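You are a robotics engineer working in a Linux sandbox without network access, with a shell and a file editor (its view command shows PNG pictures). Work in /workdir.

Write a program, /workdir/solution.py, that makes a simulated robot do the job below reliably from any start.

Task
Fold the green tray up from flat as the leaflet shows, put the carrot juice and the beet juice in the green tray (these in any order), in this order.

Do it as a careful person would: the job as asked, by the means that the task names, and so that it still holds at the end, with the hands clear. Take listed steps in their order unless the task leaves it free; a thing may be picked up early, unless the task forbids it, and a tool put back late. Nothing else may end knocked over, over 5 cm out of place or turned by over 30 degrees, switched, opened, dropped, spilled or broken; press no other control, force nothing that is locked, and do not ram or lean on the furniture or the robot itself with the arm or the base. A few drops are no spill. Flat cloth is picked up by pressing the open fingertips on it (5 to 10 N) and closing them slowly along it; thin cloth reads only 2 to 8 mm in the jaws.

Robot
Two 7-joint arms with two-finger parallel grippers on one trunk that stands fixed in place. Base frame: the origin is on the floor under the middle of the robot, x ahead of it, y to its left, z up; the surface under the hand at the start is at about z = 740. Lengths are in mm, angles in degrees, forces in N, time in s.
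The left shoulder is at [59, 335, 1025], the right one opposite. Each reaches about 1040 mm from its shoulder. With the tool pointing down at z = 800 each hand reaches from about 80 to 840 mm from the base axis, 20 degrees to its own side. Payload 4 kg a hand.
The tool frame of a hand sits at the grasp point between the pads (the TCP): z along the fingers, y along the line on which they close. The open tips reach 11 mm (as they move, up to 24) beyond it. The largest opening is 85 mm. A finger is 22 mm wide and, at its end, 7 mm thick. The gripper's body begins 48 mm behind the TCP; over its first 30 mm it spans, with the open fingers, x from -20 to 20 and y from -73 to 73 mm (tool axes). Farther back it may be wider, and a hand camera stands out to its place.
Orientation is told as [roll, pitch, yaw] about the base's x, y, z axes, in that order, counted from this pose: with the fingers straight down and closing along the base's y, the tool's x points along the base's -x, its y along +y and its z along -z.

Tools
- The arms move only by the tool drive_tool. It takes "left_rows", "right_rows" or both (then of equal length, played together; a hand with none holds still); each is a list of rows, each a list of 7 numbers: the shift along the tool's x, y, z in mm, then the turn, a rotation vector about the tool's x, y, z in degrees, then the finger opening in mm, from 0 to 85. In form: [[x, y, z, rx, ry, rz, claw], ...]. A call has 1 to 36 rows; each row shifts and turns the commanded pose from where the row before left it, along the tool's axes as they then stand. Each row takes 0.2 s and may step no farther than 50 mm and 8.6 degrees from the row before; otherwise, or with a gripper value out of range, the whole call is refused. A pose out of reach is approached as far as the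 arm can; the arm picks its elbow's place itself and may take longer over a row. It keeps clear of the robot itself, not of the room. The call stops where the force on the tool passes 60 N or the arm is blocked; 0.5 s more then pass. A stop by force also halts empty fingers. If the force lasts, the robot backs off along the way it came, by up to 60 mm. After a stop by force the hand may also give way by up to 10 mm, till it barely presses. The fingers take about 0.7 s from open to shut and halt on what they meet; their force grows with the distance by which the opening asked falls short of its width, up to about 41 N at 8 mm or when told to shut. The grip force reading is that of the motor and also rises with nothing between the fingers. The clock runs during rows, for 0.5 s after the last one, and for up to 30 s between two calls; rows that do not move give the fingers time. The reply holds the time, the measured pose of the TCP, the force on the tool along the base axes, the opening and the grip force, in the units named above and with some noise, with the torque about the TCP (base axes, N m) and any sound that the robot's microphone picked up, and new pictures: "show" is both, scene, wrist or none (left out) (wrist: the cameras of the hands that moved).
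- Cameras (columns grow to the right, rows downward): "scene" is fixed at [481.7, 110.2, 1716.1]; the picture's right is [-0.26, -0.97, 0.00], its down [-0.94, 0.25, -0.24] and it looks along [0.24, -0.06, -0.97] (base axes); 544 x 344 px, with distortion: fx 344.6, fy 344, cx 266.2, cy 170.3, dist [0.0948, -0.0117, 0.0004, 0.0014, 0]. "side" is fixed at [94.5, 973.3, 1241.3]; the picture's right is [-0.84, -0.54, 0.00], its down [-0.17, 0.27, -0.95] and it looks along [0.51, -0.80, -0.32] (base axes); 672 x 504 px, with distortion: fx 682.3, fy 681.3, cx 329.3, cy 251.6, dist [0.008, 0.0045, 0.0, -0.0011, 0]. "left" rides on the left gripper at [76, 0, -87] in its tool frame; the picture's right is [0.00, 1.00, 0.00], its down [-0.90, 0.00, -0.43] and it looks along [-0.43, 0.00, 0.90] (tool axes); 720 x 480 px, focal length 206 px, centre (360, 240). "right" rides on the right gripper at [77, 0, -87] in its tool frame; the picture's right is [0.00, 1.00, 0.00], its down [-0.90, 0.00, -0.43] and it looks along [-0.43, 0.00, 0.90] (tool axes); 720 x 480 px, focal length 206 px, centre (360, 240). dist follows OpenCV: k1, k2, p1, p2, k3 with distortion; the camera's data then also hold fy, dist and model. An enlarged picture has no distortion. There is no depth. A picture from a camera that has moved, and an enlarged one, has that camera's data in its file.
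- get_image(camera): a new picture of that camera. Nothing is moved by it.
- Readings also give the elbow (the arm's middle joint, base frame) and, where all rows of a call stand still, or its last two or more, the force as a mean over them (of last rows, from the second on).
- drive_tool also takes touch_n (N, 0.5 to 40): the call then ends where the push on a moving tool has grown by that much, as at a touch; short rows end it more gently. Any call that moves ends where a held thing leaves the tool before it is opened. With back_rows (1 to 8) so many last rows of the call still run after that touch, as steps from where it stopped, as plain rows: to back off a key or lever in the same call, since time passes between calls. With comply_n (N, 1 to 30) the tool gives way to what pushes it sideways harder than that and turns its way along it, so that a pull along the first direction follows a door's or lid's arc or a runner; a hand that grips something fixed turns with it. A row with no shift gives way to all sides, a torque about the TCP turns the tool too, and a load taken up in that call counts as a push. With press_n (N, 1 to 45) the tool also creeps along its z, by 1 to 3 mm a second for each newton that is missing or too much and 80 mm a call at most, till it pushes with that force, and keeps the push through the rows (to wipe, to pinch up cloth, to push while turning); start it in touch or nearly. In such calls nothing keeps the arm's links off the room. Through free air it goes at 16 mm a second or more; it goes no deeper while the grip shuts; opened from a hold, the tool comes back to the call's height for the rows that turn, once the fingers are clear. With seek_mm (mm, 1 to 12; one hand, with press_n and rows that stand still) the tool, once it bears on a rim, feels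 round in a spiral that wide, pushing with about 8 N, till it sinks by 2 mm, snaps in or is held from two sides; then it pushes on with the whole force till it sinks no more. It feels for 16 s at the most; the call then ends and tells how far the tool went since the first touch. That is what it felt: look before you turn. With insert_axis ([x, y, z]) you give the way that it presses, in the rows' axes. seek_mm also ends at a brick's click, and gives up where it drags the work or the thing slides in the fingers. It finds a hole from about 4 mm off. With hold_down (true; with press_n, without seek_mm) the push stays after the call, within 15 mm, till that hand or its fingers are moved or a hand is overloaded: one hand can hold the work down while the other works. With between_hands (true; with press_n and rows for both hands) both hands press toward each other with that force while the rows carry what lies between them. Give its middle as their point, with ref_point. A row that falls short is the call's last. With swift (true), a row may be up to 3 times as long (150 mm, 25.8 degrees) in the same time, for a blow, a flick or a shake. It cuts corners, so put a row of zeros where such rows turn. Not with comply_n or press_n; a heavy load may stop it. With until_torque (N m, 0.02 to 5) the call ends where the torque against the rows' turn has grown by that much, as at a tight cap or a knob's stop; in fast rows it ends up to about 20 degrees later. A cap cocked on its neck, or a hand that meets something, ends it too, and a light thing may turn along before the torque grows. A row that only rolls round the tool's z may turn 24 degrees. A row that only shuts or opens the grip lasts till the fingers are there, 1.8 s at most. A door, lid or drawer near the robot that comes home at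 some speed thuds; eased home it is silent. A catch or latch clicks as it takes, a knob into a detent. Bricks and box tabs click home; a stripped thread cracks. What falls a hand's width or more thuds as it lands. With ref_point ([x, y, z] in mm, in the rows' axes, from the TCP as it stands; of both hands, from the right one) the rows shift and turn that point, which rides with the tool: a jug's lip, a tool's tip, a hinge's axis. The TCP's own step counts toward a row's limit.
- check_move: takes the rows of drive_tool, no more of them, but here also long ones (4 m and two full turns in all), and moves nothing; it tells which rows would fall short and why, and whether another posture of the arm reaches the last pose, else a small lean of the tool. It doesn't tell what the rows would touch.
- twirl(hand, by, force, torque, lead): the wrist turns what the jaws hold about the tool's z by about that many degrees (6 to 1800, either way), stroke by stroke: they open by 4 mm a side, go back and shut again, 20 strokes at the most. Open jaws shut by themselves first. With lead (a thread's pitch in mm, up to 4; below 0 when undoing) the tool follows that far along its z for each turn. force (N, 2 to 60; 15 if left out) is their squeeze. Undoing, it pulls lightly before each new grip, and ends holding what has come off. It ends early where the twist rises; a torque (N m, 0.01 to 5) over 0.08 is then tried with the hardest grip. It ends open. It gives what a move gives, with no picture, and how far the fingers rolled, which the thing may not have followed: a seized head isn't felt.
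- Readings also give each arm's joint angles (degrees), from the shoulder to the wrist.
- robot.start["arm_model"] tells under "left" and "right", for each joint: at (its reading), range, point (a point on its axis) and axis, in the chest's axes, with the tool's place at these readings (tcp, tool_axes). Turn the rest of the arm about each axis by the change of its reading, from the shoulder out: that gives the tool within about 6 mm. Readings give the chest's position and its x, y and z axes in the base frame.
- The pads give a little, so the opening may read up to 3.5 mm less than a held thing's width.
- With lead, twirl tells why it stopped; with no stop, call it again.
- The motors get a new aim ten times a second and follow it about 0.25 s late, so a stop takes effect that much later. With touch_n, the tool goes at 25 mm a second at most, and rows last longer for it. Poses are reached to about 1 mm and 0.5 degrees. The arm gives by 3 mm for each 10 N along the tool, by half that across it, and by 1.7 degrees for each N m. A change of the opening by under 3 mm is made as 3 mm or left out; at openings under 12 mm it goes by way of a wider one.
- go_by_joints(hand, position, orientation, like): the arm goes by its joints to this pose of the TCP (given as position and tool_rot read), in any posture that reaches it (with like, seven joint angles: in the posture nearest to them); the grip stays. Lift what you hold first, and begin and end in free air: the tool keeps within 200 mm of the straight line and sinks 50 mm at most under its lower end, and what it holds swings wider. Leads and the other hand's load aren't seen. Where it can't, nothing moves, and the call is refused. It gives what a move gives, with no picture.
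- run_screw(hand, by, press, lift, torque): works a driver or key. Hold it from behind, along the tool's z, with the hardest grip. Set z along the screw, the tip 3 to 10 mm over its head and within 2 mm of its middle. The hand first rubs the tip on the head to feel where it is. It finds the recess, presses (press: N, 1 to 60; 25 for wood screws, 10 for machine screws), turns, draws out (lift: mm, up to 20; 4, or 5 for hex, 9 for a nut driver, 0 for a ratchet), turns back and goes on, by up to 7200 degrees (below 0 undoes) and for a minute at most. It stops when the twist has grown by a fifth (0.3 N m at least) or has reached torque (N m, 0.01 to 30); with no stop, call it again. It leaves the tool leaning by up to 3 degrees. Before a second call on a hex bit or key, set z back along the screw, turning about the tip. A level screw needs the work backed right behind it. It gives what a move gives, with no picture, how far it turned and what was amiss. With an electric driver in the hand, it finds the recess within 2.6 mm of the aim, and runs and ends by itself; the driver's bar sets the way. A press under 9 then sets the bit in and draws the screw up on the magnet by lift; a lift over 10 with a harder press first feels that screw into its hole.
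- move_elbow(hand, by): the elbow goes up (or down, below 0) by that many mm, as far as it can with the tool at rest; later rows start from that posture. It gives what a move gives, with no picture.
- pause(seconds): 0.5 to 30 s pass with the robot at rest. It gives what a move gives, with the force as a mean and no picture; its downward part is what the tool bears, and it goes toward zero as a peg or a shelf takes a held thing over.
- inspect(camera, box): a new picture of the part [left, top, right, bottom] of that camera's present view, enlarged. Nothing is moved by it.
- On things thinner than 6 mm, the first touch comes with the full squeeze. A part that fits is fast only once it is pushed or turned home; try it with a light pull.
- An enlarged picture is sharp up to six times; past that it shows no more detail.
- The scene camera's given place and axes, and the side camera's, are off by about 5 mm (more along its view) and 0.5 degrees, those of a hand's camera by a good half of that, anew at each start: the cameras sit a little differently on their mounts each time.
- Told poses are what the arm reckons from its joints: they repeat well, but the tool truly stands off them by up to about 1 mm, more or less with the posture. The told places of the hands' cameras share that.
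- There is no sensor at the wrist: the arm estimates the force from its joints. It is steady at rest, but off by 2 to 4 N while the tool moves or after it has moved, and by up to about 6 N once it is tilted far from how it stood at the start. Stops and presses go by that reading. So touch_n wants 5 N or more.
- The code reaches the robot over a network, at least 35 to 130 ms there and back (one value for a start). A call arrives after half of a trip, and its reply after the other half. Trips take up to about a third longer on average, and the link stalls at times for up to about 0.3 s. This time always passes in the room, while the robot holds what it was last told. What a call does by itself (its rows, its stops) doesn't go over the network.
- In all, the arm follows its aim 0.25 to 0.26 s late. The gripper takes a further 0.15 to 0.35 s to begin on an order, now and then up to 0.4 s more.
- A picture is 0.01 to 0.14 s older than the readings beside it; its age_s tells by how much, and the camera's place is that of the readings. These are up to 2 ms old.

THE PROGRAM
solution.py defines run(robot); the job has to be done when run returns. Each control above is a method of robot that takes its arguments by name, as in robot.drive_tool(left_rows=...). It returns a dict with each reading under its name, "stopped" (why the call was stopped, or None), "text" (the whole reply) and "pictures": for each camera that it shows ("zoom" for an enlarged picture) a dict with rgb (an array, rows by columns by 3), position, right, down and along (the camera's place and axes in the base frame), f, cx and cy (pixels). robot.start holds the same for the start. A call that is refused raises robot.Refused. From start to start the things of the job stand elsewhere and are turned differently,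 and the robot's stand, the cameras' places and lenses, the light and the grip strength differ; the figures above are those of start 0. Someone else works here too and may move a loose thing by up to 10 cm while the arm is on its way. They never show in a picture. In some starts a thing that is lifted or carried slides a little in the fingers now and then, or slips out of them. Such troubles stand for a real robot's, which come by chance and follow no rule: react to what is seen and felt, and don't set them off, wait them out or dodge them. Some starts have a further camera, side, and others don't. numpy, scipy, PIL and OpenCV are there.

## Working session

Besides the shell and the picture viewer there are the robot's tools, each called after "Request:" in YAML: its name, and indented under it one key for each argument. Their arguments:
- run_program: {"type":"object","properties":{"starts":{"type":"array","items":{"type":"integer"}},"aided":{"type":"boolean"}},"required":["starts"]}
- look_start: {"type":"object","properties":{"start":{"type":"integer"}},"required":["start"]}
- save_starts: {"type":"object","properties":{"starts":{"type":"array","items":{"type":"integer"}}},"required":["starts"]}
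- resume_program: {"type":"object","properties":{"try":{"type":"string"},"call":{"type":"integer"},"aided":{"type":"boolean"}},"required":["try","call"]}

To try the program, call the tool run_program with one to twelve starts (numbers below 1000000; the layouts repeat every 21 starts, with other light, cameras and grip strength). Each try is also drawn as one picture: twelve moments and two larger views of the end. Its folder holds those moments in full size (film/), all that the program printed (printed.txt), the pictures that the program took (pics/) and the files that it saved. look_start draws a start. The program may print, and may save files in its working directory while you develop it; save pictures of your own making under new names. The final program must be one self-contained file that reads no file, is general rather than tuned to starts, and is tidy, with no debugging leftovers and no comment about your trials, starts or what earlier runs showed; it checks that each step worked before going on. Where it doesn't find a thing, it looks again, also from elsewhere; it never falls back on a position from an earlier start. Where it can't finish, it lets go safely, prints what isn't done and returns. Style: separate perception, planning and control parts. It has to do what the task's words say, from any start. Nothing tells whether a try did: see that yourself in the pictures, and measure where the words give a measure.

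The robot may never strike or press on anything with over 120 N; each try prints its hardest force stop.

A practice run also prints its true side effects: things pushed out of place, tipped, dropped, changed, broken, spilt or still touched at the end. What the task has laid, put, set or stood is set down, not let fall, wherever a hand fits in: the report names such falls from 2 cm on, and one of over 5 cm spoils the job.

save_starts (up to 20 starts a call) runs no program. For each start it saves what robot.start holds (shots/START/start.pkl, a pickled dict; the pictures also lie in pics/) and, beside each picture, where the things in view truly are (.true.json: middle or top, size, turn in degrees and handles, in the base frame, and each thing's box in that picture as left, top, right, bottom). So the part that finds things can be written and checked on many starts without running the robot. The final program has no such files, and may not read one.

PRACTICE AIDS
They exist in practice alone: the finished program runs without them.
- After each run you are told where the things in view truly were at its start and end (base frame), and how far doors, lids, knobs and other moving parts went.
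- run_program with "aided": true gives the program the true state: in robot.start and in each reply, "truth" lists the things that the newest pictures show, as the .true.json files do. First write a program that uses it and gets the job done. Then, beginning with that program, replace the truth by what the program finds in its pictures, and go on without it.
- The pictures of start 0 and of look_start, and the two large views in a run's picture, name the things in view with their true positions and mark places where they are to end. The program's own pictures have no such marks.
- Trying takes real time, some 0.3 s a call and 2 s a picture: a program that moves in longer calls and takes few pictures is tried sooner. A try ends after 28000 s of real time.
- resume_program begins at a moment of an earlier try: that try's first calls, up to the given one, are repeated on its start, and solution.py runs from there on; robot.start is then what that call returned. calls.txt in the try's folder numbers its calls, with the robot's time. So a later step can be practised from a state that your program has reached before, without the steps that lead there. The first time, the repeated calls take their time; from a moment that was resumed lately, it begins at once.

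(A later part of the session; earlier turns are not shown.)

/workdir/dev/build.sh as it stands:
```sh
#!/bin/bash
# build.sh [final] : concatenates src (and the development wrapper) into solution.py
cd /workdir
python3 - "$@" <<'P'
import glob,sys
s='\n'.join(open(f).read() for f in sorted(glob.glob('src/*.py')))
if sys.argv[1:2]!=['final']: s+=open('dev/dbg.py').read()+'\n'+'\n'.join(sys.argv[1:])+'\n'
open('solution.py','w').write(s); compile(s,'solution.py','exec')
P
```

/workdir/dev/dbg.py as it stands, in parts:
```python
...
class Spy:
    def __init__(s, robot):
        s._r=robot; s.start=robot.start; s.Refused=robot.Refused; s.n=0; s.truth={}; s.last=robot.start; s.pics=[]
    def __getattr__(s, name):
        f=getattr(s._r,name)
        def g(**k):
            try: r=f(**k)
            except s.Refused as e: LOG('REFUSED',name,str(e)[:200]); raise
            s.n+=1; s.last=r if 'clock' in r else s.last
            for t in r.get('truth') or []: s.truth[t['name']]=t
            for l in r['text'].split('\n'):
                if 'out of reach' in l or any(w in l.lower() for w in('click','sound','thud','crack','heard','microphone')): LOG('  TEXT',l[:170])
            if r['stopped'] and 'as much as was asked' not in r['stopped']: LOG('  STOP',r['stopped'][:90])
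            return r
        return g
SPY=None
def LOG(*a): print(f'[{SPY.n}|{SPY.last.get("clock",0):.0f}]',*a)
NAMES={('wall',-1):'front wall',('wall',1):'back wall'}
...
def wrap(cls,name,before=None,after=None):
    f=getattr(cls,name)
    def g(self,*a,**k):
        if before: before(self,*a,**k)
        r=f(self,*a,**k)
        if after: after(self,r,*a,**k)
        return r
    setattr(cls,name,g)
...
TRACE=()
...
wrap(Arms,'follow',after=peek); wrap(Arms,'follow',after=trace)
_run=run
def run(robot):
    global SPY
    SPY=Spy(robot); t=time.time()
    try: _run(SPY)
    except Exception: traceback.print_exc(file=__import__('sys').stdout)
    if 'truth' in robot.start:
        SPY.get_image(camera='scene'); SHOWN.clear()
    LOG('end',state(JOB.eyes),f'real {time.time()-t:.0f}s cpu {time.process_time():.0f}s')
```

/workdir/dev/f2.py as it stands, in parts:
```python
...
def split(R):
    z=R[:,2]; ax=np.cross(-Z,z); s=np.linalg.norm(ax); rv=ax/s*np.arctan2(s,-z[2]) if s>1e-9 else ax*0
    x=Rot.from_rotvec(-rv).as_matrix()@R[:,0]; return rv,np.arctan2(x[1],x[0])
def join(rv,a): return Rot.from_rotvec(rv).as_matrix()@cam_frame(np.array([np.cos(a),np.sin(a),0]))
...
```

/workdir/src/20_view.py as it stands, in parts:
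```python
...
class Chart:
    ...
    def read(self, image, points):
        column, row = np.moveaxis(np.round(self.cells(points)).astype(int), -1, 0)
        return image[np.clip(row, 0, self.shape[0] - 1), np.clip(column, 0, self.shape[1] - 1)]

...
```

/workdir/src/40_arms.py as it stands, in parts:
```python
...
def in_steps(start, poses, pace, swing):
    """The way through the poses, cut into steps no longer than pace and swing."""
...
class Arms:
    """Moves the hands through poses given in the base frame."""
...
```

View /workdir/m.png

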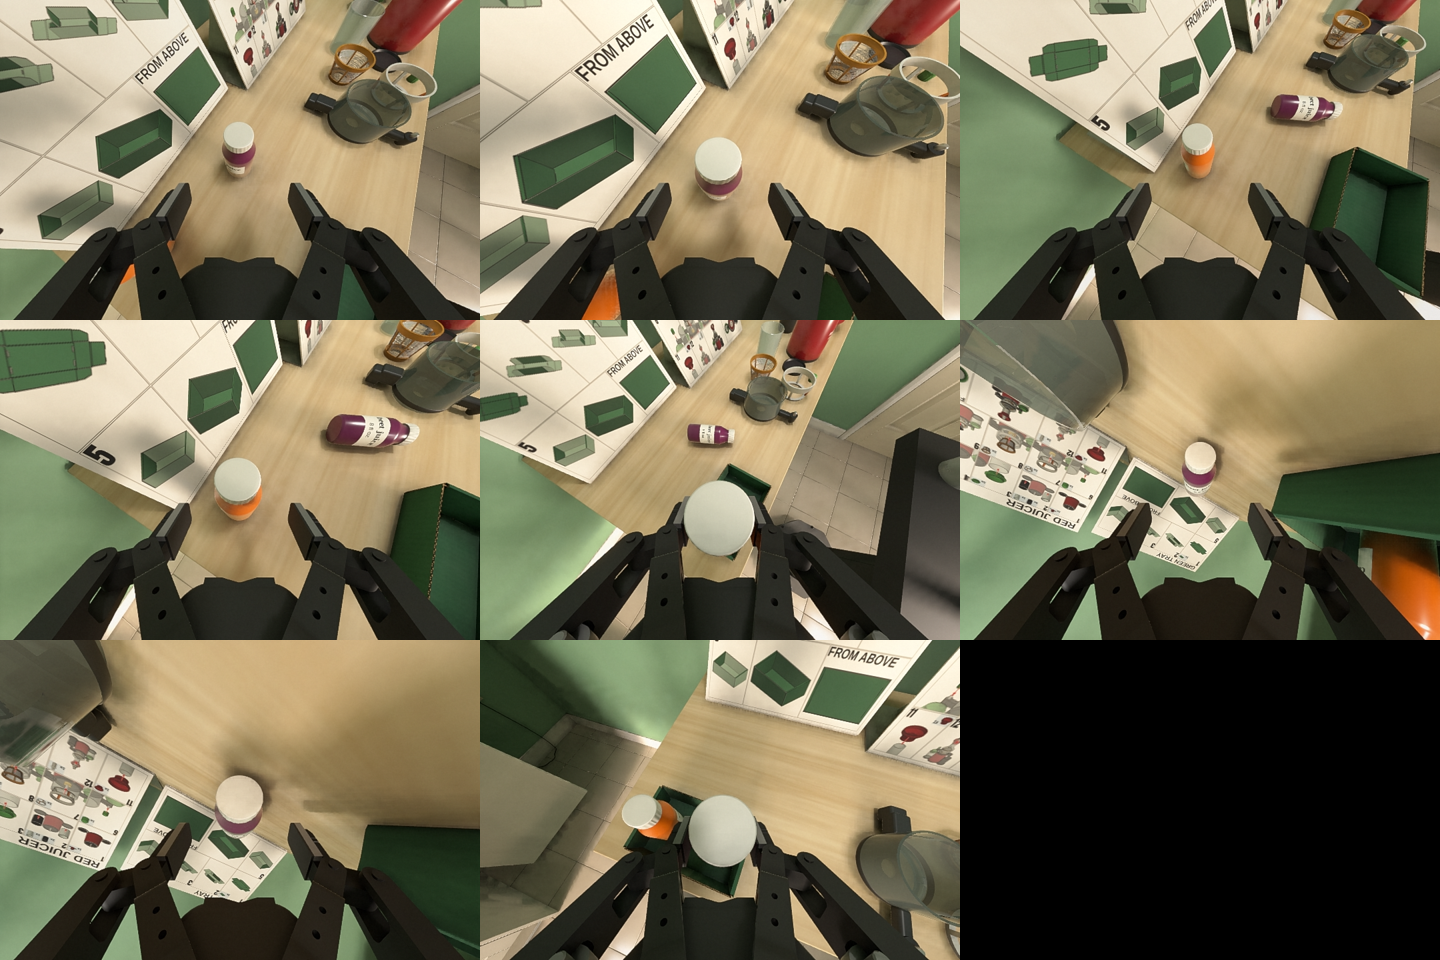

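```bash
cd /workdir && python3 - <<'P'
s=open('dev/dbg.py').read()
s=s.replace('''def LOG(*a): print(f'[{SPY.n}|{SPY.last.get("clock",0):.0f}]',*a)''','''LOGF=open('log.txt','w')
def LOG(*a): _print(f'[{SPY.n}|{SPY.last.get("clock",0):.0f}]',*a,file=LOGF,flush=True)
import builtins; _print=builtins.print
def print(*a,**k): LOG('PRINT',*a); _print(*a,**k)''')
s=s.replace("except Exception: traceback.print_exc(file=__import__('sys').stdout)","except Exception: print(traceback.format_exc())")
s=s.replace("    global SPY\n    SPY=Spy(robot); t=time.time()","    global SPY,LOGF\n    SPY=Spy(robot); t=time.time(); LOGF=open('log.txt','w')")
s=s.replace("LOGF=open('log.txt','w')\ndef LOG","LOGF=None\ndef LOG")
open('dev/dbg.py','w').write(s)
P
dev/build.sh; nproc
```

```text
2
```

Request:
run_program:
  starts: [0,2,9,16]
  aided: true

```text
start 0: the program ran to its end; ended at 584 s after 366 calls; force stops 0; side effects: none; picture: runs/029_start0/film.png
truly, at the start (base frame, mm): green tray middle [631.0, 41.0, 741.0], turned -64.0 degrees; carrot juice middle [831.0, 12.0, 806.0], turned -10.0 degrees; green tray inside top [635.0, 43.0, 742.0], turned -64.0 degrees; beet juice middle [784.0, -115.0, 807.0], turned -164.0 degrees; wiper cage middle [575.0, -363.0, 765.0], turned -90.0 degrees; green tray left inner wall middle [556.0, 197.0, 741.0], turned to -0.0 degrees (shut 90.0, open 0.0); green tray left wall top middle [568.0, 172.0, 741.0], turned to -0.0 degrees (shut 90.0, open 0.0); juicing bowl middle [640.0, -229.0, 776.0], turned 0.0 degrees; green tray left outer wall middle [580.0, 147.0, 741.0], turned to 0.0 degrees (shut 90.0, open 0.0); green tray left front ear middle [510.0, 108.0, 741.0], turned to -0.0 degrees (shut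 90.0, open 0.0); green tray left back ear middle [654.0, 178.0, 741.0], turned to 0.0 degrees (shut 90.0, open 0.0); green tray right front ear middle [608.0, -95.0, 741.0], turned to -0.0 degrees (shut 90.0, open 0.0); cone strainer middle [706.0, -362.0, 768.0], turned -90.0 degrees; green tray front wall middle [557.0, 6.0, 741.0], turned to -0.0 degrees (shut 90.0, open 0.0); green tray right inner wall middle [706.0, -115.0, 741.0], turned to -0.0 degrees (shut 90.0, open 0.0); green tray back wall middle [705.0, 77.0, 741.0], turned to 0.1 degrees (shut 90.0, open 0.0)
truly, at the end (base frame, mm): green tray middle [554.0, 111.0, 741.0], turned -79.0 degrees; carrot juice middle [831.0, 12.0, 806.0], turned -10.0 degrees; green tray inside top [558.0, 112.0, 742.0], turned -79.0 degrees; beet juice middle [780.0, -114.0, 806.0], turned -164.0 degrees; green tray left wall top middle [536.0, 202.0, 795.0], turned to 22.4 degrees (shut 90.0, open 0.0); green tray left inner wall middle [541.0, 177.0, 802.0], turned to 61.2 degrees (shut 90.0, open 0.0); green tray left front ear middle [499.0, 188.0, 771.0], turned to 96.6 degrees (shut 90.0, open 0.0); wiper cage middle [575.0, -363.0, 765.0], turned -90.0 degrees; green tray left outer wall middle [536.0, 202.0, 767.0], turned to 87.3 degrees (shut 90.0, open 0.0); green tray left back ear middle [575.0, 203.0, 771.0], turned to 96.6 degrees (shut 90.0, open 0.0); green tray front wall middle [493.0, 99.0, 766.0], turned to 75.6 degrees (shut 90.0, open 0.0); juicing bowl middle [640.0, -229.0, 776.0], turned 0.0 degrees; green tray back wall middle [615.0, 124.0, 766.0], turned to 75.2 degrees (shut 90.0, open 0.0); cone strainer middle [706.0, -362.0, 768.0], turned -90.0 degrees; motor base middle [615.0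, -602.0, 822.0], turned -90.0 degrees; green tray right front ear middle [534.0, 11.0, 771.0], turned to 74.3 degrees (shut 90.0, open 0.0)
truly, parts that move: green tray left inner wall turns from 90 (shut) to 0 (open) degrees: -0 at the start, -0 to 119.7 on the way, 61.2 at the end; green tray left wall top turns from 90 (shut) to 0 (open) degrees: -0 at the start, -0 to 68.7 on the way, 22.4 at the end; green tray left outer wall turns from 90 (shut) to 0 (open) degrees: 0 at the start, 0 to 146 on the way, 87.3 at the end; green tray left front ear turns from 90 (shut) to 0 (open) degrees: -0 at the start, -77.4 to 164.2 on the way, 96.6 at the end; green tray left back ear turns from 90 (shut) to 0 (open) degrees: 0 at the start, -75.9 to 164.1 on the way, 96.6 at the end; green tray right front ear turns from 90 (shut) to 0 (open) degrees: -0 at the start, -77.4 to 146.2 on the way, 74.3 at the end; green tray front wall turns from 90 (shut) to 0 (open) degrees: -0 at the start, -0 to 165.3 on the way, 75.6 at the end; green tray right inner wall turns from 90 (shut) to 0 (open) degrees: -0 at the start, -0 to -0 on the way, 0 at the end
Could not lock the left end yet: the fingers bear on something.
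Could not square the near wall yet: something is in the way of the floor.
Could not square the near wall yet: the tray has been moved.
Could not square the near wall yet: something is in the way of the floor.
Could not square the near wall yet: something is in the way of the floor.
Could not square the near wall yet: something is in the way of the floor.
Could not square the near wall yet: something is in the way of the floor.
Stopped: it was not possible to square the near wall.
Not done: square the near wall; square the far wall; raise the right end; lock the right end; put the carrot juice in the tray; put the beet juice in the tray.

start 2: the program ran to its end; ended at 676 s after 353 calls; force stops 1, the hardest at 60 N; side effects: none; picture: runs/029_start2/film.png
truly, at the start (base frame, mm): green tray middle [570.0, -16.0, 741.0], turned -35.0 degrees; carrot juice middle [671.0, 206.0, 806.0], turned -88.0 degrees; green tray inside top [573.0, -13.0, 742.0], turned -35.0 degrees; beet juice middle [849.0, -43.0, 806.0], turned -91.0 degrees; green tray front wall middle [524.0, -84.0, 741.0], turned to -0.0 degrees (shut 90.0, open 0.0); green tray left front ear middle [432.0, -18.0, 741.0], turned to -0.0 degrees (shut 90.0, open 0.0); green tray right front ear middle [617.0, -147.0, 741.0], turned to -0.0 degrees (shut 90.0, open 0.0); green tray left outer wall middle [474.0, 50.0, 741.0], turned to 0.0 degrees (shut 90.0, open 0.0); green tray left wall top middle [451.0, 66.0, 741.0], turned to -0.0 degrees (shut 90.0, open 0.0); green tray left inner wall middle [428.0, 82.0, 741.0], turned to -0.0 degrees (shut 90.0, open 0.0); green tray right outer wall middle [666.0, -83.0, 741.0], turned to 0.0 degrees (shut 90.0, open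 0.0); green tray right wall top middle [690.0, -99.0, 741.0], turned to -0.0 degrees (shut 90.0, open 0.0); green tray back wall middle [617.0, 51.0, 741.0], turned to -0.0 degrees (shut 90.0, open 0.0); green tray left back ear middle [523.0, 114.0, 741.0], turned to 0.0 degrees (shut 90.0, open 0.0); green tray right inner wall middle [713.0, -115.0, 741.0], turned to -0.0 degrees (shut 90.0, open 0.0); green tray right back ear middle [709.0, -14.0, 741.0], turned to 0.0 degrees (shut 90.0, open 0.0)
truly, at the end (base frame, mm): green tray middle [552.0, -43.0, 741.0], turned -32.0 degrees; carrot juice middle [671.0, 206.0, 806.0], turned -88.0 degrees; green tray inside top [554.0, -40.0, 742.0], turned -32.0 degrees; beet juice middle [849.0, -43.0, 806.0], turned -91.0 degrees; green tray front wall middle [521.0, -91.0, 767.0], turned to 87.3 degrees (shut 90.0, open 0.0); green tray right front ear middle [611.0, -120.0, 767.0], turned to 82.6 degrees (shut 90.0, open 0.0); green tray left wall top middle [448.0, 22.0, 785.0], turned to 35.4 degrees (shut 90.0, open 0.0); green tray left inner wall middle [469.0, 9.0, 796.0], turned to 72.7 degrees (shut 90.0, open 0.0); green tray left back ear middle [493.0, 35.0, 768.0], turned to 83.4 degrees (shut 90.0, open 0.0); green tray left front ear middle [458.0, -23.0, 767.0], turned to 85.5 degrees (shut 90.0, open 0.0); green tray left outer wall middle [462.0, 14.0, 762.0], turned to 52.8 degrees (shut 90.0, open 0.0); green tray right outer wall middle [651.0, -106.0, 741.0], turned to 0.7 degrees (shut 90.0, open 0.0); green tray right wall top middle [675.0, -121.0, 742.0], turned to 0.9 degrees (shut 90.0, open 0.0); green tray right back ear middle [648.0, -63.0, 768.0], turned to 81.2 degrees (shut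 90.0, open 0.0); green tray right inner wall middle [698.0, -136.0, 743.0], turned to 0.0 degrees (shut 90.0, open 0.0); green tray back wall middle [583.0, 6.0, 767.0], turned to 84.4 degrees (shut 90.0, open 0.0)
truly, parts that move: green tray front wall turns from 90 (shut) to 0 (open) degrees: -0 at the start, -0 to 165.6 on the way, 87.3 at the end; green tray left front ear turns from 90 (shut) to 0 (open) degrees: -0 at the start, -78.3 to 146.1 on the way, 85.5 at the end; green tray right front ear turns from 90 (shut) to 0 (open) degrees: -0 at the start, -78.3 to 160.3 on the way, 82.6 at the end; green tray left outer wall turns from 90 (shut) to 0 (open) degrees: 0 at the start, 0 to 94.4 on the way, 52.8 at the end; green tray left wall top turns from 90 (shut) to 0 (open) degrees: -0 at the start, -0 to 67.1 on the way, 35.4 at the end; green tray left inner wall turns from 90 (shut) to 0 (open) degrees: -0 at the start, -0 to 121.8 on the way, 72.7 at the end; green tray right outer wall turns from 90 (shut) to 0 (open) degrees: 0 at the start, 0 to 0.9 on the way, 0.7 at the end; green tray right wall top turns from 90 (shut) to 0 (open) degrees: -0 at the start, -0 to 1.2 on the way, 0.9 at the end
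Could not raise the near wall yet: stopped in row 21 (left hand): the force on the tool passed its limit at 60 N (the readings are from after the stop); the commanded pose is now the measured one.
Stopped: it was not possible to lock the left end.
Not done: lock the left end; square the near wall; square the far wall; raise the right end; lock the right end; put the carrot juice in the tray; put the beet juice in the tray.

start 9: the program ran to its end; ended at 690 s after 396 calls; force stops 0; side effects: none; picture: runs/029_start9/film.png
truly, at the start (base frame, mm): green tray middle [646.0, 15.0, 741.0], turned -101.0 degrees; carrot juice middle [848.0, -140.0, 806.0], turned 119.0 degrees; green tray inside top [650.0, 14.0, 742.0], turned -101.0 degrees; beet juice middle [875.0, 93.0, 806.0], turned 85.0 degrees; green tray right inner wall middle [612.0, -155.0, 741.0], turned to -0.0 degrees (shut 90.0, open 0.0); green tray right front ear middle [545.0, -79.0, 741.0], turned to -0.0 degrees (shut 90.0, open 0.0); green tray right wall top middle [617.0, -127.0, 741.0], turned to -0.0 degrees (shut 90.0, open 0.0); green tray right outer wall middle [623.0, -100.0, 741.0], turned to 0.0 degrees (shut 90.0, open 0.0); green tray left front ear middle [590.0, 142.0, 741.0], turned to -0.0 degrees (shut 90.0, open 0.0); juicing bowl middle [690.0, -279.0, 776.0], turned 0.0 degrees; green tray left inner wall middle [681.0, 185.0, 741.0], turned to -0.0 degrees (shut 90.0, open 0.0); wiper cage middle [625.0, -413.0, 765.0], turned -90.0 degrees; green tray left wall top middle [675.0, 158.0, 741.0], turned to -0.0 degrees (shut 90.0, open 0.0); green tray right back ear middle [703.0, -111.0, 741.0], turned to 0.0 degrees (shut 90.0,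 open 0.0); green tray left outer wall middle [669.0, 130.0, 741.0], turned to 0.0 degrees (shut 90.0, open 0.0); green tray front wall middle [566.0, 31.0, 741.0], turned to -0.0 degrees (shut 90.0, open 0.0)
truly, at the end (base frame, mm): green tray middle [607.0, 81.0, 741.0], turned -94.0 degrees; carrot juice middle [848.0, -140.0, 806.0], turned 119.0 degrees; green tray inside top [611.0, 81.0, 742.0], turned -94.0 degrees; beet juice middle [875.0, 93.0, 806.0], turned 85.0 degrees; green tray left front ear middle [573.0, 171.0, 772.0], turned to 92.6 degrees (shut 90.0, open 0.0); green tray left wall top middle [615.0, 189.0, 793.0], turned to 18.8 degrees (shut 90.0, open 0.0); green tray left inner wall middle [613.0, 165.0, 804.0], turned to 69.7 degrees (shut 90.0, open 0.0); wiper cage middle [625.0, -413.0, 765.0], turned -90.0 degrees; green tray left outer wall middle [615.0, 180.0, 766.0], turned to 70.7 degrees (shut 90.0, open 0.0); green tray front wall middle [543.0, 86.0, 766.0], turned to 71.5 degrees (shut 90.0, open 0.0); green tray left back ear middle [656.0, 165.0, 773.0], turned to 92.6 degrees (shut 90.0, open 0.0); juicing bowl middle [690.0, -279.0, 776.0], turned 0.0 degrees; green tray right inner wall middle [594.0, -91.0, 742.0], turned to -0.0 degrees (shut 90.0, open 0.0); green tray right wall top middle [596.0, -64.0, 741.0], turned to 1.0 degrees (shut 90.0, open 0.0); green tray right front ear middle [559.0, -8.0, 772.0], turned to 79.6 degrees (shut 90.0, open 0.0); cone strainer middle [756.0, -412.0, 768.0], turned -90.0 degrees
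truly, parts that move: green tray right inner wall turns from 90 (shut) to 0 (open) degrees: -0 at the start, -0 to -0 on the way, -0 at the end; green tray right front ear turns from 90 (shut) to 0 (open) degrees: -0 at the start, -78.2 to 155 on the way, 79.6 at the end; green tray right wall top turns from 90 (shut) to 0 (open) degrees: -0 at the start, -0 to 1.1 on the way, 1 at the end; green tray right outer wall turns from 90 (shut) to 0 (open) degrees: 0 at the start, 0 to 0.5 on the way, 0.4 at the end; green tray left front ear turns from 90 (shut) to 0 (open) degrees: -0 at the start, -78.2 to 157.3 on the way, 92.6 at the end; green tray left inner wall turns from 90 (shut) to 0 (open) degrees: -0 at the start, -0.8 to 122.6 on the way, 69.7 at the end; green tray left wall top turns from 90 (shut) to 0 (open) degrees: -0 at the start, -0.5 to 64 on the way, 18.8 at the end; green tray right back ear turns from 90 (shut) to 0 (open) degrees: 0 at the start, -75.6 to 153.3 on the way, 78.8 at the end
Could not lock the left end yet: the hand does not get on.
Could not lock the left end yet: the hand does not get on.
Stopped: it was not possible to lock the left end.
Not done: lock the left end; square the near wall; square the far wall; raise the right end; lock the right end; put the carrot juice in the tray; put the beet juice in the tray.

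start 16: the program ran to its end; ended at 683 s after 427 calls; force stops 0; side effects: none; picture: runs/029_start16/film.png
truly, at the start (base frame, mm): green tray middle [547.0, -14.0, 741.0], turned 106.0 degrees; carrot juice middle [699.0, 90.0, 806.0], turned -64.0 degrees; green tray inside top [543.0, -15.0, 742.0], turned 106.0 degrees; beet juice middle [761.0, -5.0, 806.0], turned 104.0 degrees; green tray right inner wall middle [500.0, 153.0, 741.0], turned to -0.0 degrees (shut 90.0, open 0.0); green tray right wall top middle [508.0, 126.0, 741.0], turned to -0.0 degrees (shut 90.0, open 0.0); green tray right outer wall middle [516.0, 99.0, 741.0], turned to 0.0 degrees (shut 90.0, open 0.0); green tray right front ear middle [594.0, 117.0, 741.0], turned to -0.0 degrees (shut 90.0, open 0.0); green tray right back ear middle [439.0, 73.0, 741.0], turned to -0.0 degrees (shut 90.0, open 0.0); green tray left back ear middle [500.0, -144.0, 741.0], turned to 0.0 degrees (shut 90.0, open 0.0); green tray back wall middle [468.0, -36.0, 741.0], turned to -0.0 degrees (shut 90.0, open 0.0); green tray front wall middle [626.0, 9.0, 741.0], turned to -0.0 degrees (shut 90.0, open 0.0); green tray left outer wall middle [579.0, -126.0, 741.0], turned to 0.0 degrees (shut 90.0, open 0.0); card tray leaflet middle [800.0, 247.0, 873.0], turned -40.0 degrees; green tray left wall top middle [587.0, -153.0, 741.0], turned to -0.0 degrees (shut 90.0, open 0.0); green tray left inner wall middle [594.0, -180.0, 741.0], turned to -0.0 degrees (shut 90.0, open 0.0)
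truly, at the end (base frame, mm): green tray middle [530.0, -14.0, 741.0], turned 100.0 degrees; carrot juice middle [699.0, 90.0, 806.0], turned -64.0 degrees; green tray inside top [526.0, -15.0, 742.0], turned 100.0 degrees; beet juice middle [761.0, -5.0, 806.0], turned 104.0 degrees; green tray right inner wall middle [511.0, 94.0, 808.0], turned to 36.1 degrees (shut 90.0, open 0.0); green tray left wall top middle [552.0, -133.0, 785.0], turned to 40.2 degrees (shut 90.0, open 0.0); green tray right wall top middle [509.0, 108.0, 784.0], turned to 36.1 degrees (shut 90.0, open 0.0); green tray left inner wall middle [547.0, -109.0, 794.0], turned to 71.1 degrees (shut 90.0, open 0.0); green tray left back ear middle [513.0, -109.0, 767.0], turned to 84.3 degrees (shut 90.0, open 0.0); green tray left outer wall middle [549.0, -119.0, 762.0], turned to 53.9 degrees (shut 90.0, open 0.0); green tray right outer wall middle [512.0, 92.0, 761.0], turned to 50.8 degrees (shut 90.0, open 0.0); green tray right back ear middle [482.0, 68.0, 767.0], turned to 87.9 degrees (shut 90.0, open 0.0); green tray right front ear middle [547.0, 80.0, 767.0], turned to 87.9 degrees (shut 90.0, open 0.0); green tray left front ear middle [579.0, -97.0, 767.0], turned to 85.3 degrees (shut 90.0, open 0.0); green tray back wall middle [473.0, -24.0, 767.0], turned to 85.4 degrees (shut 90.0, open 0.0); juicing bowl middle [721.0, -240.0, 776.0], turned 45.0 degrees
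truly, parts that move: green tray right inner wall turns from 90 (shut) to 0 (open) degrees: -0 at the start, -0 to 70.1 on the way, 36.1 at the end; green tray right wall top turns from 90 (shut) to 0 (open) degrees: -0 at the start, -0 to 73.1 on the way, 36.1 at the end; green tray right outer wall turns from 90 (shut) to 0 (open) degrees: 0 at the start, 0 to 118.1 on the way, 50.8 at the end; green tray right front ear turns from 90 (shut) to 0 (open) degrees: -0 at the start, -76.3 to 153.4 on the way, 87.9 at the end; green tray right back ear turns from 90 (shut) to 0 (open) degrees: -0 at the start, -78.1 to 153.4 on the way, 87.9 at the end; green tray left back ear turns from 90 (shut) to 0 (open) degrees: 0 at the start, -78.1 to 157.1 on the way, 84.3 at the end; green tray back wall turns from 90 (shut) to 0 (open) degrees: -0 at the start, -0 to 165.5 on the way, 85.4 at the end; green tray front wall turns from 90 (shut) to 0 (open) degrees: -0 at the start, -0 to 164.8 on the way, 86.8 at the end
Could not lock the left end yet: the fingers bear on something.
Could not square the near wall yet: the tray has been moved.
Stopped: it was not possible to lock the right end.
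Not done: lock the right end; put the carrot juice in the tray; put the beet juice in the tray.
```

```bash
cd /workdir && for s in 0 2; do echo == $s; cut -c1-190 runs/029_start$s/log.txt; done
```

```text
== 0
[24|48] calibrate True level 740.4 [np.float32(0.98), np.float32(0.98), np.float32(0.98), np.float32(0.98), np.float32(0.98)] [631.2  41.3 -64.3] err[ 0.2  0.3 -0.3]
[25|48]  bottle carrot True [829.   10.  806.4]  like 0.73 [-2. -2.] 0
[25|48]  bottle beet True [ 786.5 -113.5  806.4]  like 0.61 [2.5 1.5] 3
[25|48] slide [631.2  41.3 -64.3] -> [559.2  77.3 -94.3] left
[38|70]  slid [568.   61.8 -79. ] err[-0.  -0.2  0. ]
[38|70] raise the near wall r [ 0 -1]  m10
[42|73]  bottle beet True [ 778.2 -113.1  806.4]  like 0.75 [-1.8  0.9] 0
[65|114]  tray 0.96 [570.7  61.2 -78.6] err[0.7 0.2 0.4] FW=88/88 LFE=-39/-38 RFE=28/-38
[65|114] raise the far wall l [ 0 -1]  m7
[89|155]   STOP stopped in row 6 (left hand): the held thing left the tool; the commanded pose is now the 
[97|165]  tray 0.93 [569.1  63.1 -77.9] err[0.1 0.1 0.1] BW=87/87 LBE=-38/-37 RBE=-28/-37
[97|165] turn in the near right ear r [ 0 -1]  m14
[122|207]  tray 0.97 [569.8  61.7 -77.9] err[ 0.8 -0.3  0.1] FW=82/81 RFE=77/75 RBE=-38/-37
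[122|207] turn in the far right ear r [ 0 -1]  m11
[132|223]  tray 0.97 [567.6  61.4 -79.3] err[ 0.6 -0.6 -0.3] RBE=87/82
[132|223] turn in the near left ear l [ 0 -1]  m14
[157|264]  tray 0.97 [567.9  62.2 -79.1] err[ 0.9  0.2 -0.1] BW=83/83 LFE=81/75
[157|264] turn in the far left ear l [ 0 -1]  m14
[167|280]  tray 0.97 [567.9  62.4 -79.1] err[ 0.9  0.4 -0.1] BW=78/78 LBE=78/76
[167|280] square the near wall l [ 0 -1]  m14
[178|294]  tray 0.97 [569.5  63.1 -79.2] err[ 1.5  1.1 -0.2] FW=89/88
[178|294] square the far wall l [ 0 -1]  m14
[189|308]  tray 0.97 [569.5  63.1 -79.2] err[ 1.5  0.1 -0.2] BW=88/88
[189|308] raise the left end l [1 0]  m14
[206|338]  tray 0.97 [569.3  62.7 -79.3] err[ 0.3 -0.3 -0.3] FW=81/79 BW=79/79 LOW=30/29 LWT=12/23 LIW=12/1
[206|338] lock the left end l [ 0 -1]  m14
[224|367]  tray 0.98 [569.6  62.7 -79.2] err[ 0.6 -0.3 -0.2] LFE=80/80 LBE=81/80 LOW=46/50 LWT=87/33 LIW=92/66
[224|367] lock the left end l [ 0 -1] try 1 m14
[239|401]   STOP stopped in row 7 (left hand): the held thing left the tool; the commanded pose is now the 
[246|406]  tray 0.98 [570.8  62.9 -79.3] err[ 1.8 -0.1 -0.3] FW=73/74 BW=75/73 LFE=80/77 LBE=82/77 LOW=52/55 LWT=89/28
[246|406] lock the left end l [ 0 -1] try 2 m14
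[261|441]   STOP stopped in row 7 (left hand): the held thing left the tool; the commanded pose is now the 
[268|448]  tray 0.98 [571.6  63.  -79.3] err[ 1.6 -0.  -0.3] FW=68/69 BW=70/68 LFE=82/82 LBE=82/82 LOW=59/62 LWT=89/19
[268|448] lock the left end l [ 0 -1] try 3 m14
[279|468]   STOP stopped in row 3 (left hand): the held thing left the tool; the commanded pose is now the 
[285|471]  tray 0.97 [571.7  62.2 -79.3] err[ 1.7 -0.8 -0.3] LFE=84/92 LBE=83/92 LOW=67/70 LWT=90/25 LIW=92/49
[285|471] PRINT Could not lock the left end yet: the fingers bear on something.
[285|471] lock the left end l [ 0 -1] try 4 m14
[302|497]  tray 0.96 [571.7  62.  -79.3] err[ 1.7 -1.  -0.3] LOW=78/81 LWT=90/18
[302|497] lock the left end l [ 0 -1] try 5 m14
[319|524]  tray 0.92 [572.2  62.1 -79.3] err[ 2.2 -0.9 -0.3] FW=63/64 BW=66/64 LFE=81/96 LBE=81/96 LOW=84/87
[319|524] square the near wall r [ 0 -1]  m14
[329|544] PRINT Could not square the near wall yet: something is in the way of the floor.
[329|544] square the near wall r [ 0 -1] try 1 m14
[334|548] PRINT Could not square the near wall yet: the tray has been moved.
[334|548] square the near wall r [ 0 -1] try 2 m14
[341|555] PRINT Could not square the near wall yet: something is in the way of the floor.
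[341|555] square the near wall r [ 0 -1] try 3 m14
[348|563] PRINT Could not square the near wall yet: something is in the way of the floor.
[348|563] square the near wall r [ 0 -1] try 4 m14
[355|570] PRINT Could not square the near wall yet: something is in the way of the floor.
[355|570] square the near wall r [ 0 -1] try 5 m14
[362|578] PRINT Could not square the near wall yet: something is in the way of the floor.
[362|578] PRINT Stopped: it was not possible to square the near wall.
[365|584] PRINT Not done: square the near wall; square the far wall; raise the right end; lock the right end; put the carrot juice in the tray; put the beet juice in the tray.
[366|584] end [556.8 105.5 -78.8] err[ 2.8 -5.5  0.2] FW=75/76 BW=75/75 LFE=81/97 LBE=79/97 LOW=85/87 LWT=92/22 LIW=92/61 RFE=79/74 RBE=88/81 real 846s cpu 16s
== 2
[25|85] calibrate True level 740.4 [np.float32(0.98), np.float32(0.97), np.float32(0.98), np.float32(0.97), np.float32(0.98)] [569.9 -15.3 -34.3] err[-1.1  0.7  0.7]
[26|85]  bottle carrot True [669.  205.2 806.4]  like 0.79 [-2.  -0.8] 0
[26|85]  bottle beet True [845.8 -41.5 806.4]  like 0.75 [-3.2  1.5] 0
[26|85] slide [569.9 -15.3 -34.3] -> [557.9 -27.3 -34.3] left
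[31|94]  bottle beet True [837.5 -41.5 806.4]  like 0.79 [-11.5   1.5] 0
[39|105]  slid [562.1 -25.9 -34. ] err[-0.9  1.1 -0. ]
[39|105] raise the near wall r [0 1]  m14
[51|125]  bottle beet True [845.4 -40.  806.4]  like 0.79 [-3.6  3. ] 0
[59|144]   STOP stopped in row 21 (left hand): the force on the tool passed its limit at 60 N (the reading
[64|151]  tray 0.97 [567.8 -21.8 -33.9] err[-0.2  2.2  0.1] FW=80/79 BW=5/1 LFE=-9/-8 RFE=-9/-8
[64|151] PRINT Could not raise the near wall yet: stopped in row 21 (left hand): the force on the tool passed its limit at 60 N (the readings are from after the stop); the commanded pose is 
[64|151] raise the near wall r [0 1] try 1 m14
[75|174]   STOP stopped in row 6 (right hand): the held thing left the tool; the commanded pose is now the
[83|185]  tray 0.96 [568.3 -21.4 -33.9] err[-0.7  1.6  0.1] FW=92/91 LFE=-38/-39 RFE=-40/-39
[83|185] raise the far wall l [ 0 -1]  m13
[108|239]   STOP stopped in row 6 (left hand): the held thing left the tool; the commanded pose is now the 
[116|250]  tray 0.95 [567.8 -21.  -33.3] err[-0.2  2.   0.7] BW=88/88 LBE=-39/-38 RBE=-27/-38
[116|250] turn in the near right ear r [0 1]  m14
[141|307]  tray 0.97 [570.5 -17.7 -31. ] err[0.5 1.3 0. ] FW=84/84 RFE=78/83 RBE=-40/-38
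[141|307] slide [570.5 -17.7 -31. ] -> [546.5 -41.7 -31. ] left
[144|317]   STOP stopped in row 3 (left hand): the held thing left the tool; the commanded pose is now the 
[150|328]  bottle beet True [838.6 -41.9 806.4]  like 0.77 [-10.4   1.1] 0
[158|340]  bottle beet True [840.9 -40.  806.4]  like 0.78 [-8.1  3. ] 0
[158|340]  slid [551.4 -41.2 -30.8] err[-0.6  0.8  0.2]
[158|340] turn in the far right ear r [0 1]  m14
[180|379]  tray 0.97 [550.2 -43.1 -32.3] err[0.2 1.9 0.7] BW=85/84 RFE=83/83 RBE=85/81
[180|379] turn in the near left ear l [ 0 -1]  m14
[205|428]  bottle beet True [856.2 -45.6 806.4]  like 0.81 [ 7.2 -2.6] 0
[205|428]  tray 0.97 [550.5 -42.7 -32.1] err[-0.5  1.3  0.9] LFE=84/75
[205|428] turn in the far left ear l [ 0 -1]  m14
[215|445]  bottle beet True [857.8 -46.  806.4]  like 0.79 [ 8.8 -3. ] 0
[215|445]  tray 0.97 [550.6 -42.9 -32.2] err[-0.4  1.1  0.8] BW=79/81 LBE=83/76
[215|445] square the far wall l [ 0 -1]  m14
[226|458]  bottle beet True [861.5 -45.6 806.4]  like 0.72 [12.5 -2.6] 0
[226|458]  tray 0.98 [550.6 -43.  -32.1] err[-0.4  1.   0.9] BW=87/88
[226|458] raise the left end l [1 0]  m14
[243|490]  bottle beet True [845.8 -41.1 806.4]  like 0.79 [-3.2  1.9] 0
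[243|490]  tray 0.97 [551.4 -42.8 -32.1] err[0.4 1.2 0.9] FW=80/80 BW=78/80 LOW=29/28 LWT=13/25 LIW=13/1
[243|490] lock the left end l [ 0 -1]  m14
[261|521]  bottle beet True [865.2 -47.1 806.4]  like 0.72 [16.2 -4.1] 0
[261|521]  tray 0.97 [550.8 -41.9 -32.1] err[-0.2  2.1  0.9] LFE=85/81 LBE=84/81 LOW=50/50 LWT=54/35 LIW=81/67
[261|521] lock the left end l [ 0 -1] try 1 m14
[278|550]  bottle beet True [863.4 -47.5 806.4]  like 0.72 [14.4 -4.5] 0
[278|550]  tray 0.98 [551.2 -41.6 -32.2] err[-0.8  1.4  0.8] LWT=87/35 LIW=90/69
[278|550] lock the left end l [ 0 -1] try 2 m14
[295|579]  bottle beet True [866.4 -47.5 806.4]  like 0.70 [17.4 -4.5] 0
[295|579]  tray 0.97 [551.4 -41.3 -32.1] err[-0.6  1.7  0.9] BW=82/84
[295|579] lock the left end l [ 0 -1] try 3 m14
[312|606]  bottle beet True [864.9 -46.8 806.4]  like 0.69 [15.9 -3.8] 0
[312|606]  tray 0.98 [551.5 -41.2 -32.1] err[-0.5  1.8  0.9] FW=85/84
[312|606] lock the left end l [ 0 -1] try 4 m14
[329|634]  bottle beet True [861.9 -46.8 806.4]  like 0.72 [12.9 -3.8] 0
[329|634]  tray 0.97 [551.6 -41.4 -32. ] err[-0.4  1.6  0. ] LBE=85/85
[329|634] lock the left end l [ 0 -1] try 5 m14
[346|662]  bottle beet True [864.9 -46.8 806.4]  like 0.68 [15.9 -3.8] 0
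[346|662]  tray 0.98 [551.9 -41.4 -31.9] err[-0.1  1.6  0.1] LFE=87/86
[346|662] PRINT Stopped: it was not possible to lock the left end.
[349|669]   STOP stopped in row 3 (right hand): the held thing left the tool; the commanded pose is now the
[352|676] PRINT Not done: lock the left end; square the near wall; square the far wall; raise the right end; lock the right end; put the carrot juice in the tray; put the beet juice in the t
[353|676] end [551.9 -41.4 -31.9] err[-0.1  1.6  0.1] FW=88/87 BW=83/84 LFE=87/86 LBE=86/83 LOW=53/53 LWT=87/35 LIW=89/73 RFE=83/83 RBE=85/81 real 914s cpu 16s
```

```bash
cd /workdir && for s in 9 16; do echo == $s; grep -v bottle runs/029_start$s/log.txt | cut -c1-150 | grep -v "STOP stopped in row .*held thing"; done; ls runs/029_start2/*.pkl | tr '\n' ' ' | sed 's/runs.029_start2.look_//g'; sed -n 236,262p runs/029_start2/calls.txt | tr '\n' ';'
```

```text
== 9
[24|50] calibrate True level 740.1 [np.float32(0.98), np.float32(0.98), np.float32(0.98), np.float32(0.98), np.float32(0.98)] [ 646.8   15.  -101.4] e
[25|50] slide [ 646.8   15.  -101.4] -> [598.8  87.  -91.4] left
[38|71]  slid [601.1  77.2 -94.4] err[ 0.1  0.2 -0.4]
[38|71] raise the near wall l [ 0 -1]  m11
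[70|128]  tray 0.95 [606.1  78.9 -95.5] err[ 0.1 -0.1 -0.5] FW=92/90 LFE=8/-39 RFE=-38/-39
[70|128] raise the far wall l [ 0 -1]  m8
[102|182]  tray 0.92 [603.8  80.5 -94.7] err[0.8 0.5 0.3] BW=87/87 LBE=-38/-37 RBE=-37/-37
[102|182] turn in the near right ear r [ 0 -1]  m14
[125|222]  tray 0.98 [607.8  79.5 -93.1] err[ 0.8 -0.5 -0.1] FW=83/83 RFE=83/80
[125|222] turn in the far right ear r [ 0 -1]  m10
[135|237]  tray 0.98 [607.1  80.  -94.3] err[ 2.1 -1.  -0.3] RBE=85/79
[135|237] turn in the near left ear l [ 0 -1]  m14
[161|280]  tray 0.97 [605.8  81.3 -93.9] err[0.8 0.3 0.1] LFE=81/74
[161|280] turn in the far left ear l [0 1]  m14
[172|307]  tray 0.97 [606.2  82.4 -93.8] err[1.2 0.4 0.2] BW=82/81 LBE=83/75
[172|307] square the near wall l [ 0 -1]  m14
[184|331]  tray 0.96 [606.9  82.  -94.2] err[ 0.9 -0.  -0.2] FW=92/91
[184|331] square the far wall l [0 1]  m14
[196|355]  tray 0.96 [606.4  83.  -93.8] err[0.4 1.  0.2] BW=88/88
[196|355] raise the left end l [1 0]  m14
[213|387]  tray 0.97 [606.7  82.3 -93.8] err[0.7 0.3 0.2] FW=81/80 BW=80/79 LOW=28/28 LWT=14/25 LIW=13/2
[213|387] lock the left end l [0 1]  m14
[231|418]  tray 0.97 [607.5  81.6 -93.8] err[ 1.5 -0.4  0.2] LFE=83/80 LBE=82/80 LOW=45/50 LWT=66/34 LIW=83/66
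[231|418] lock the left end l [0 1] try 1 m14
[248|444]  tray 0.95 [607.   81.8 -93.8] err[ 1.  -1.2  0.2] LOW=49/54 LIW=88/70
[248|444] lock the left end l [0 1] try 2 m14
[270|485]  tray 0.96 [607.   82.6 -93.7] err[1.  0.6 0.3] FW=75/74 BW=74/74 LFE=84/76 LBE=82/76
[270|485] lock the left end l [0 1] try 3 m14
[311|548]  tray 0.98 [608.   81.2 -94.1] err[ 1.  -0.8 -0.1] BW=68/68 LFE=84/81 LBE=83/81 LOW=57/60 LWT=50/18 LIW=49/70
[311|548] PRINT Could not lock the left end yet: the hand does not get on.
[311|548] lock the left end l [0 1] try 4 m14
[369|635]  tray 0.98 [608.7  80.4 -94.3] err[ 0.7 -1.6 -0.3] LFE=86/86 LBE=85/86 LOW=61/65 LWT=46/17 LIW=42/70
[369|635] PRINT Could not lock the left end yet: the hand does not get on.
[369|635] lock the left end l [0 1] try 5 m14
[389|673]  tray 0.94 [608.7  80.6 -94.4] err[ 0.7 -1.4 -0.4] LFE=87/93 LBE=88/93 LOW=67/71 LWT=42/19 LIW=49/70
[389|673] PRINT Stopped: it was not possible to lock the left end.
[395|690] PRINT Not done: lock the left end; square the near wall; square the far wall; raise the right end; lock the right end; put the carrot juice 
[396|690] end [608.7  80.6 -94.4] err[ 1.7 -0.4 -0.4] FW=73/72 BW=69/68 LFE=87/93 LBE=88/93 LOW=67/71 LWT=42/19 LIW=49/70 RFE=83/80 RBE=85/79 real 102
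== 16
[22|44] calibrate True level 740.5 [np.float32(0.98), np.float32(0.98), np.float32(0.98), np.float32(0.97), np.float32(0.98)] [546.6 -13.3 -74.2] err[
[23|44] slide [546.6 -13.3 -74.2] -> [522.6 -13.3 -84.2] left
[36|64]  slid [527.1 -13.9 -80.3] err[-0.9  0.1 -0.3]
[36|64] raise the near wall r [ 0 -1]  m14
[64|109]  tray 0.96 [529.5 -15.  -79.6] err[-0.5 -0.   0.4] FW=88/0 BW=-0/88 LFE=-38/0 LBE=0/-38 RFE=-39/0 RBE=0/-38
[64|109] raise the far wall r [ 0 -1]  m14
[92|153]  tray 0.95 [527.9 -15.6 -80.3] err[-1.1 -0.6 -0.3] FW=88/87 BW=86/88 LFE=-38/-37 LBE=-38/-38 RFE=-39/-37 RBE=-38/-38
[92|153] turn in the near right ear r [ 0 -1]  m14
[115|190]  tray 0.98 [531.1 -13.9 -78.8] err[-0.9  0.1  0.2] FW=84/87 BW=86/84 LBE=-37/80 RFE=85/-37
[115|190] turn in the far right ear r [ 0 -1]  m14
[125|206]  tray 0.98 [528.6 -14.9 -80.3] err[-0.4  0.1 -0.3] BW=83/84 LFE=-38/82 RBE=89/-38
[125|206] turn in the near left ear l [ 0 -1]  m14
[151|249]  tray 0.97 [529.  -13.4 -80.3] err[-0.   0.6 -0.3] LFE=78/82 RBE=89/75
[151|249] turn in the far left ear l [ 0 -1]  m14
[161|265]  tray 0.97 [529.1 -13.3 -80.3] err[-0.9  0.7 -0.3] FW=82/80 LBE=76/80 RFE=85/74
[161|265] square the near wall l [ 0 -1]  m14
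[172|280]  tray 0.97 [529.3 -13.1 -80.4] err[-0.7  0.9 -0.4] FW=89/80 BW=79/89
[172|280] square the far wall l [ 0 -1]  m14
[183|293]  tray 0.97 [529.3 -13.  -80.3] err[-0.7  1.  -0.3] FW=89/88 BW=87/89
[183|293] raise the left end l [1 0]  m14
[200|323]  tray 0.97 [529.4 -13.2 -80.2] err[-0.6 -0.2 -0.2] FW=80/79 BW=78/80 LOW=24/0 LWT=19/1 LIW=14/0 ROW=0/23 RWT=0/31
[200|323] lock the left end l [ 0 -1]  m14
[215|348]  tray 0.97 [530.  -13.1 -80.2] err[ 0.  -0.1 -0.2] FW=83/83 BW=82/83 LOW=50/0 LWT=54/1 LIW=-1/0 RFE=85/80 RBE=89/79 ROW=0/43 RWT=0/39 RIW=0/
[215|348] PRINT Could not lock the left end yet: the fingers bear on something.
[215|348] lock the left end l [ 0 -1] try 1 m14
[237|384]  tray 0.96 [530.1 -13.2 -80.1] err[-0.9 -0.2 -0.1] FW=87/79 BW=78/86 LOW=38/0 LWT=105/1 LIW=93/0 RBE=89/83 RIW=0/38
[237|384] lock the left end l [ 0 -1] try 2 m14
[259|424]  tray 0.60 [528.3   5.5 -81.1] err[-2.7 18.5 -1.1] FW=70/68 BW=70/69 LFE=83/82 LBE=80/80 LOW=87/0 LWT=90/1 RFE=85/88 RBE=89/88 ROW=0/65
[259|424] square the near wall r [ 0 -1]  m14
[267|439] PRINT Could not square the near wall yet: the tray has been moved.
[267|439] square the near wall r [ 0 -1] try 1 m14
[289|464]  tray 0.98 [531.3 -13.4 -79.4] err[-0.7 -0.4  0.6] FW=89/68 BW=68/89 LOW=101/0 RBE=85/88 ROW=0/50
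[289|464] square the far wall r [ 0 -1]  m14
[300|478]  tray 0.98 [530.9 -14.1 -79.9] err[-1.1 -0.1  0.1] FW=89/88 BW=87/89
[300|478] raise the right end r [-1  0]  m14
[317|508]  tray 0.97 [530.9 -11.6 -79.9] err[-1.1  2.4  0.1] FW=84/83 BW=83/83 LOW=101/42 ROW=36/51 RWT=8/37
[317|508] lock the right end r [ 0 -1]  m14
[337|537]  tray 0.98 [531.  -14.4 -79.9] err[-1.  -0.4  0.1] LOW=101/52 LWT=91/40 LIW=92/59 ROW=51/51 RWT=78/37 RIW=91/37
[337|537] lock the right end r [ 0 -1] try 1 m14
[354|564]  tray 0.98 [531.3 -14.5 -79.8] err[-0.7 -0.5  0.2] LIW=92/64 RWT=92/37
[354|564] lock the right end r [ 0 -1] try 2 m14
[371|591]  tray 0.98 [531.4 -14.6 -79.9] err[-0.6  0.4  0.1]
[371|591] lock the right end r [ 0 -1] try 3 m14
[388|617]  tray 0.94 [531.4 -15.1 -80.1] err[-0.6 -0.1 -0.1] LIW=92/71
[388|617] lock the right end r [ 0 -1] try 4 m14
[405|643]  tray 0.94 [531.4 -15.1 -80.2] err[-0.6 -0.1 -0.2] FW=88/83 BW=82/87 LBE=81/86
[405|643] lock the right end r [ 0 -1] try 5 m14
[422|673]  tray 0.93 [531.3 -15.4 -80.4] err[-0.7 -0.4 -0.4] FW=86/87 BW=86/85 LFE=85/85
[422|673] PRINT Stopped: it was not possible to lock the right end.
[426|683] PRINT Not done: lock the right end; put the carrot juice in the tray; put the beet juice in the tray.
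[427|683] end [531.3 -15.4 -80.4] err[ 1.3 -1.4 -0.4] FW=86/87 BW=86/85 LFE=85/85 LBE=81/84 LOW=101/54 LWT=91/40 LIW=92/71 RFE=85/88 RBE=87/88 ROW=53/
025_cal.pkl 031_tray.pkl 039_tray.pkl 044_tray.pkl 051_tray.pkl 064_tray.pkl 083_tray.pkl 091_tray.pkl 098_tray.pkl 116_tray.pkl 124_tray.pkl 132_tray.pkl 141_tray.pkl 150_tray.pkl 158_tray.pkl 163_tray.pkl 171_tray.pkl 180_tray.pkl 188_tray.pkl 196_tray.pkl 205_tray.pkl 215_tray.pkl 226_tray.pkl 243_tray.pkl 261_tray.pkl 278_tray.pkl 295_tray.pkl 312_tray.pkl 329_tray.pkl 346_tray.pkl 236 482.1 s drive_tool;237 485.0 s drive_tool;238 487.4 s drive_tool;239 489.0 s drive_tool;240 490.0 s drive_tool;241 490.2 s inspect;242 490.3 s get_image;243 490.5 s get_image;244 497.1 s go_by_joints;245 498.7 s drive_tool;246 500.3 s drive_tool;247 501.9 s drive_tool;248 504.1 s drive_tool;249 506.1 s drive_tool;250 507.4 s drive_tool;251 508.6 s drive_tool;252 509.9 s drive_tool;253 511.8 s drive_tool;254 513.1 s drive_tool;255 516.5 s drive_tool;256 518.5 s drive_tool;257 520.2 s drive_tool;258 521.4 s drive_tool;259 521.5 s inspect;260 521.7 s get_image;261 521.8 s get_image;262 523.5 s drive_tool;
```

```bash
cd /workdir && python3 - <<'P'
s=open('dev/dbg.py').read()
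s=s.replace("""            for t in r.get('truth') or []: s.truth[t['name']]=t
""","""            s.note(r)
""")
s=s.replace("""    def __getattr__(s, name):
        f=getattr(s._r,name)""","""    flip=None
    def note(s,r):
        for t in r.get('truth') or []:
            if t['name']=='green tray' and s.flip is None: s.flip=t['yaw']%360<180
        for t in r.get('truth') or []:
            n=t['name']
            if s.flip: n=' '.join({'left':'right','right':'left','front':'back','back':'front'}.get(w,w) for w in n.split())
            s.truth[n]=t
    def __getattr__(s, name):
        f=getattr(s._r,name)""")
s=s.replace("s.last=robot.start; s.pics=[]","s.last=robot.start; s.pics=[]; s.note(robot.start)")
s=s.replace("_run=run\n","""FINE=0; STOP_AFTER=None
_follow=Arms.follow
def fine(s,h,p,pace=45.,swing=8.,laden=False,**k):
    if FINE and pace<20 and JOB.steps and any(w in JOB.steps[0].name for w in TRACE):
        st=in_steps(s.aim[h],p,pace,swing)
        for i in range(0,len(st),FINE): _follow(s,h,st[i:i+FINE],pace,swing,laden,**k)
    else: _follow(s,h,p,pace,swing,laden,**k)
Arms.follow=fine
NWORK=[0]
def wa(s,r,step,st,a):
    NWORK[0]+=1
    if STOP_AFTER and NWORK[0]>=STOP_AFTER: raise SystemExit
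wrap(Job,'work',after=wa)
_run=run
""")
s=s.replace("    except Exception: print(traceback.format_exc())","    except SystemExit: pass\n    except Exception: print(traceback.format_exc())")
open('dev/dbg.py','w').write(s)
P
cat > dev/rs.py <<'P'
import sys,re
# rs.py run look -> the call to resume at
run,n=sys.argv[1],int(sys.argv[2])
L=[l.split() for l in open(f'/workdir/runs/{run}/calls.txt') if l[0].isdigit()]
first=int(L[0][0]); 
import glob
log=open(f'/workdir/runs/{run}/log.txt').read().strip().split('\n')[-1]
total=int(re.match(r'\[(\d+)',log)[1]); off=int(L[-1][0])-total
k=n+off
d={int(l[0]):l[-1] for l in L}
while d[k] in('inspect','get_image'): k-=1
print('resume at',k)
P
python3 dev/rs.py 029_start2 226; dev/build.sh "RESUME=('029_start2/look_226_tray.pkl',8)" "TRACE=('lock','raise')" "FINE=3" "STOP_AFTER=3"
```

```text
resume at 223
```

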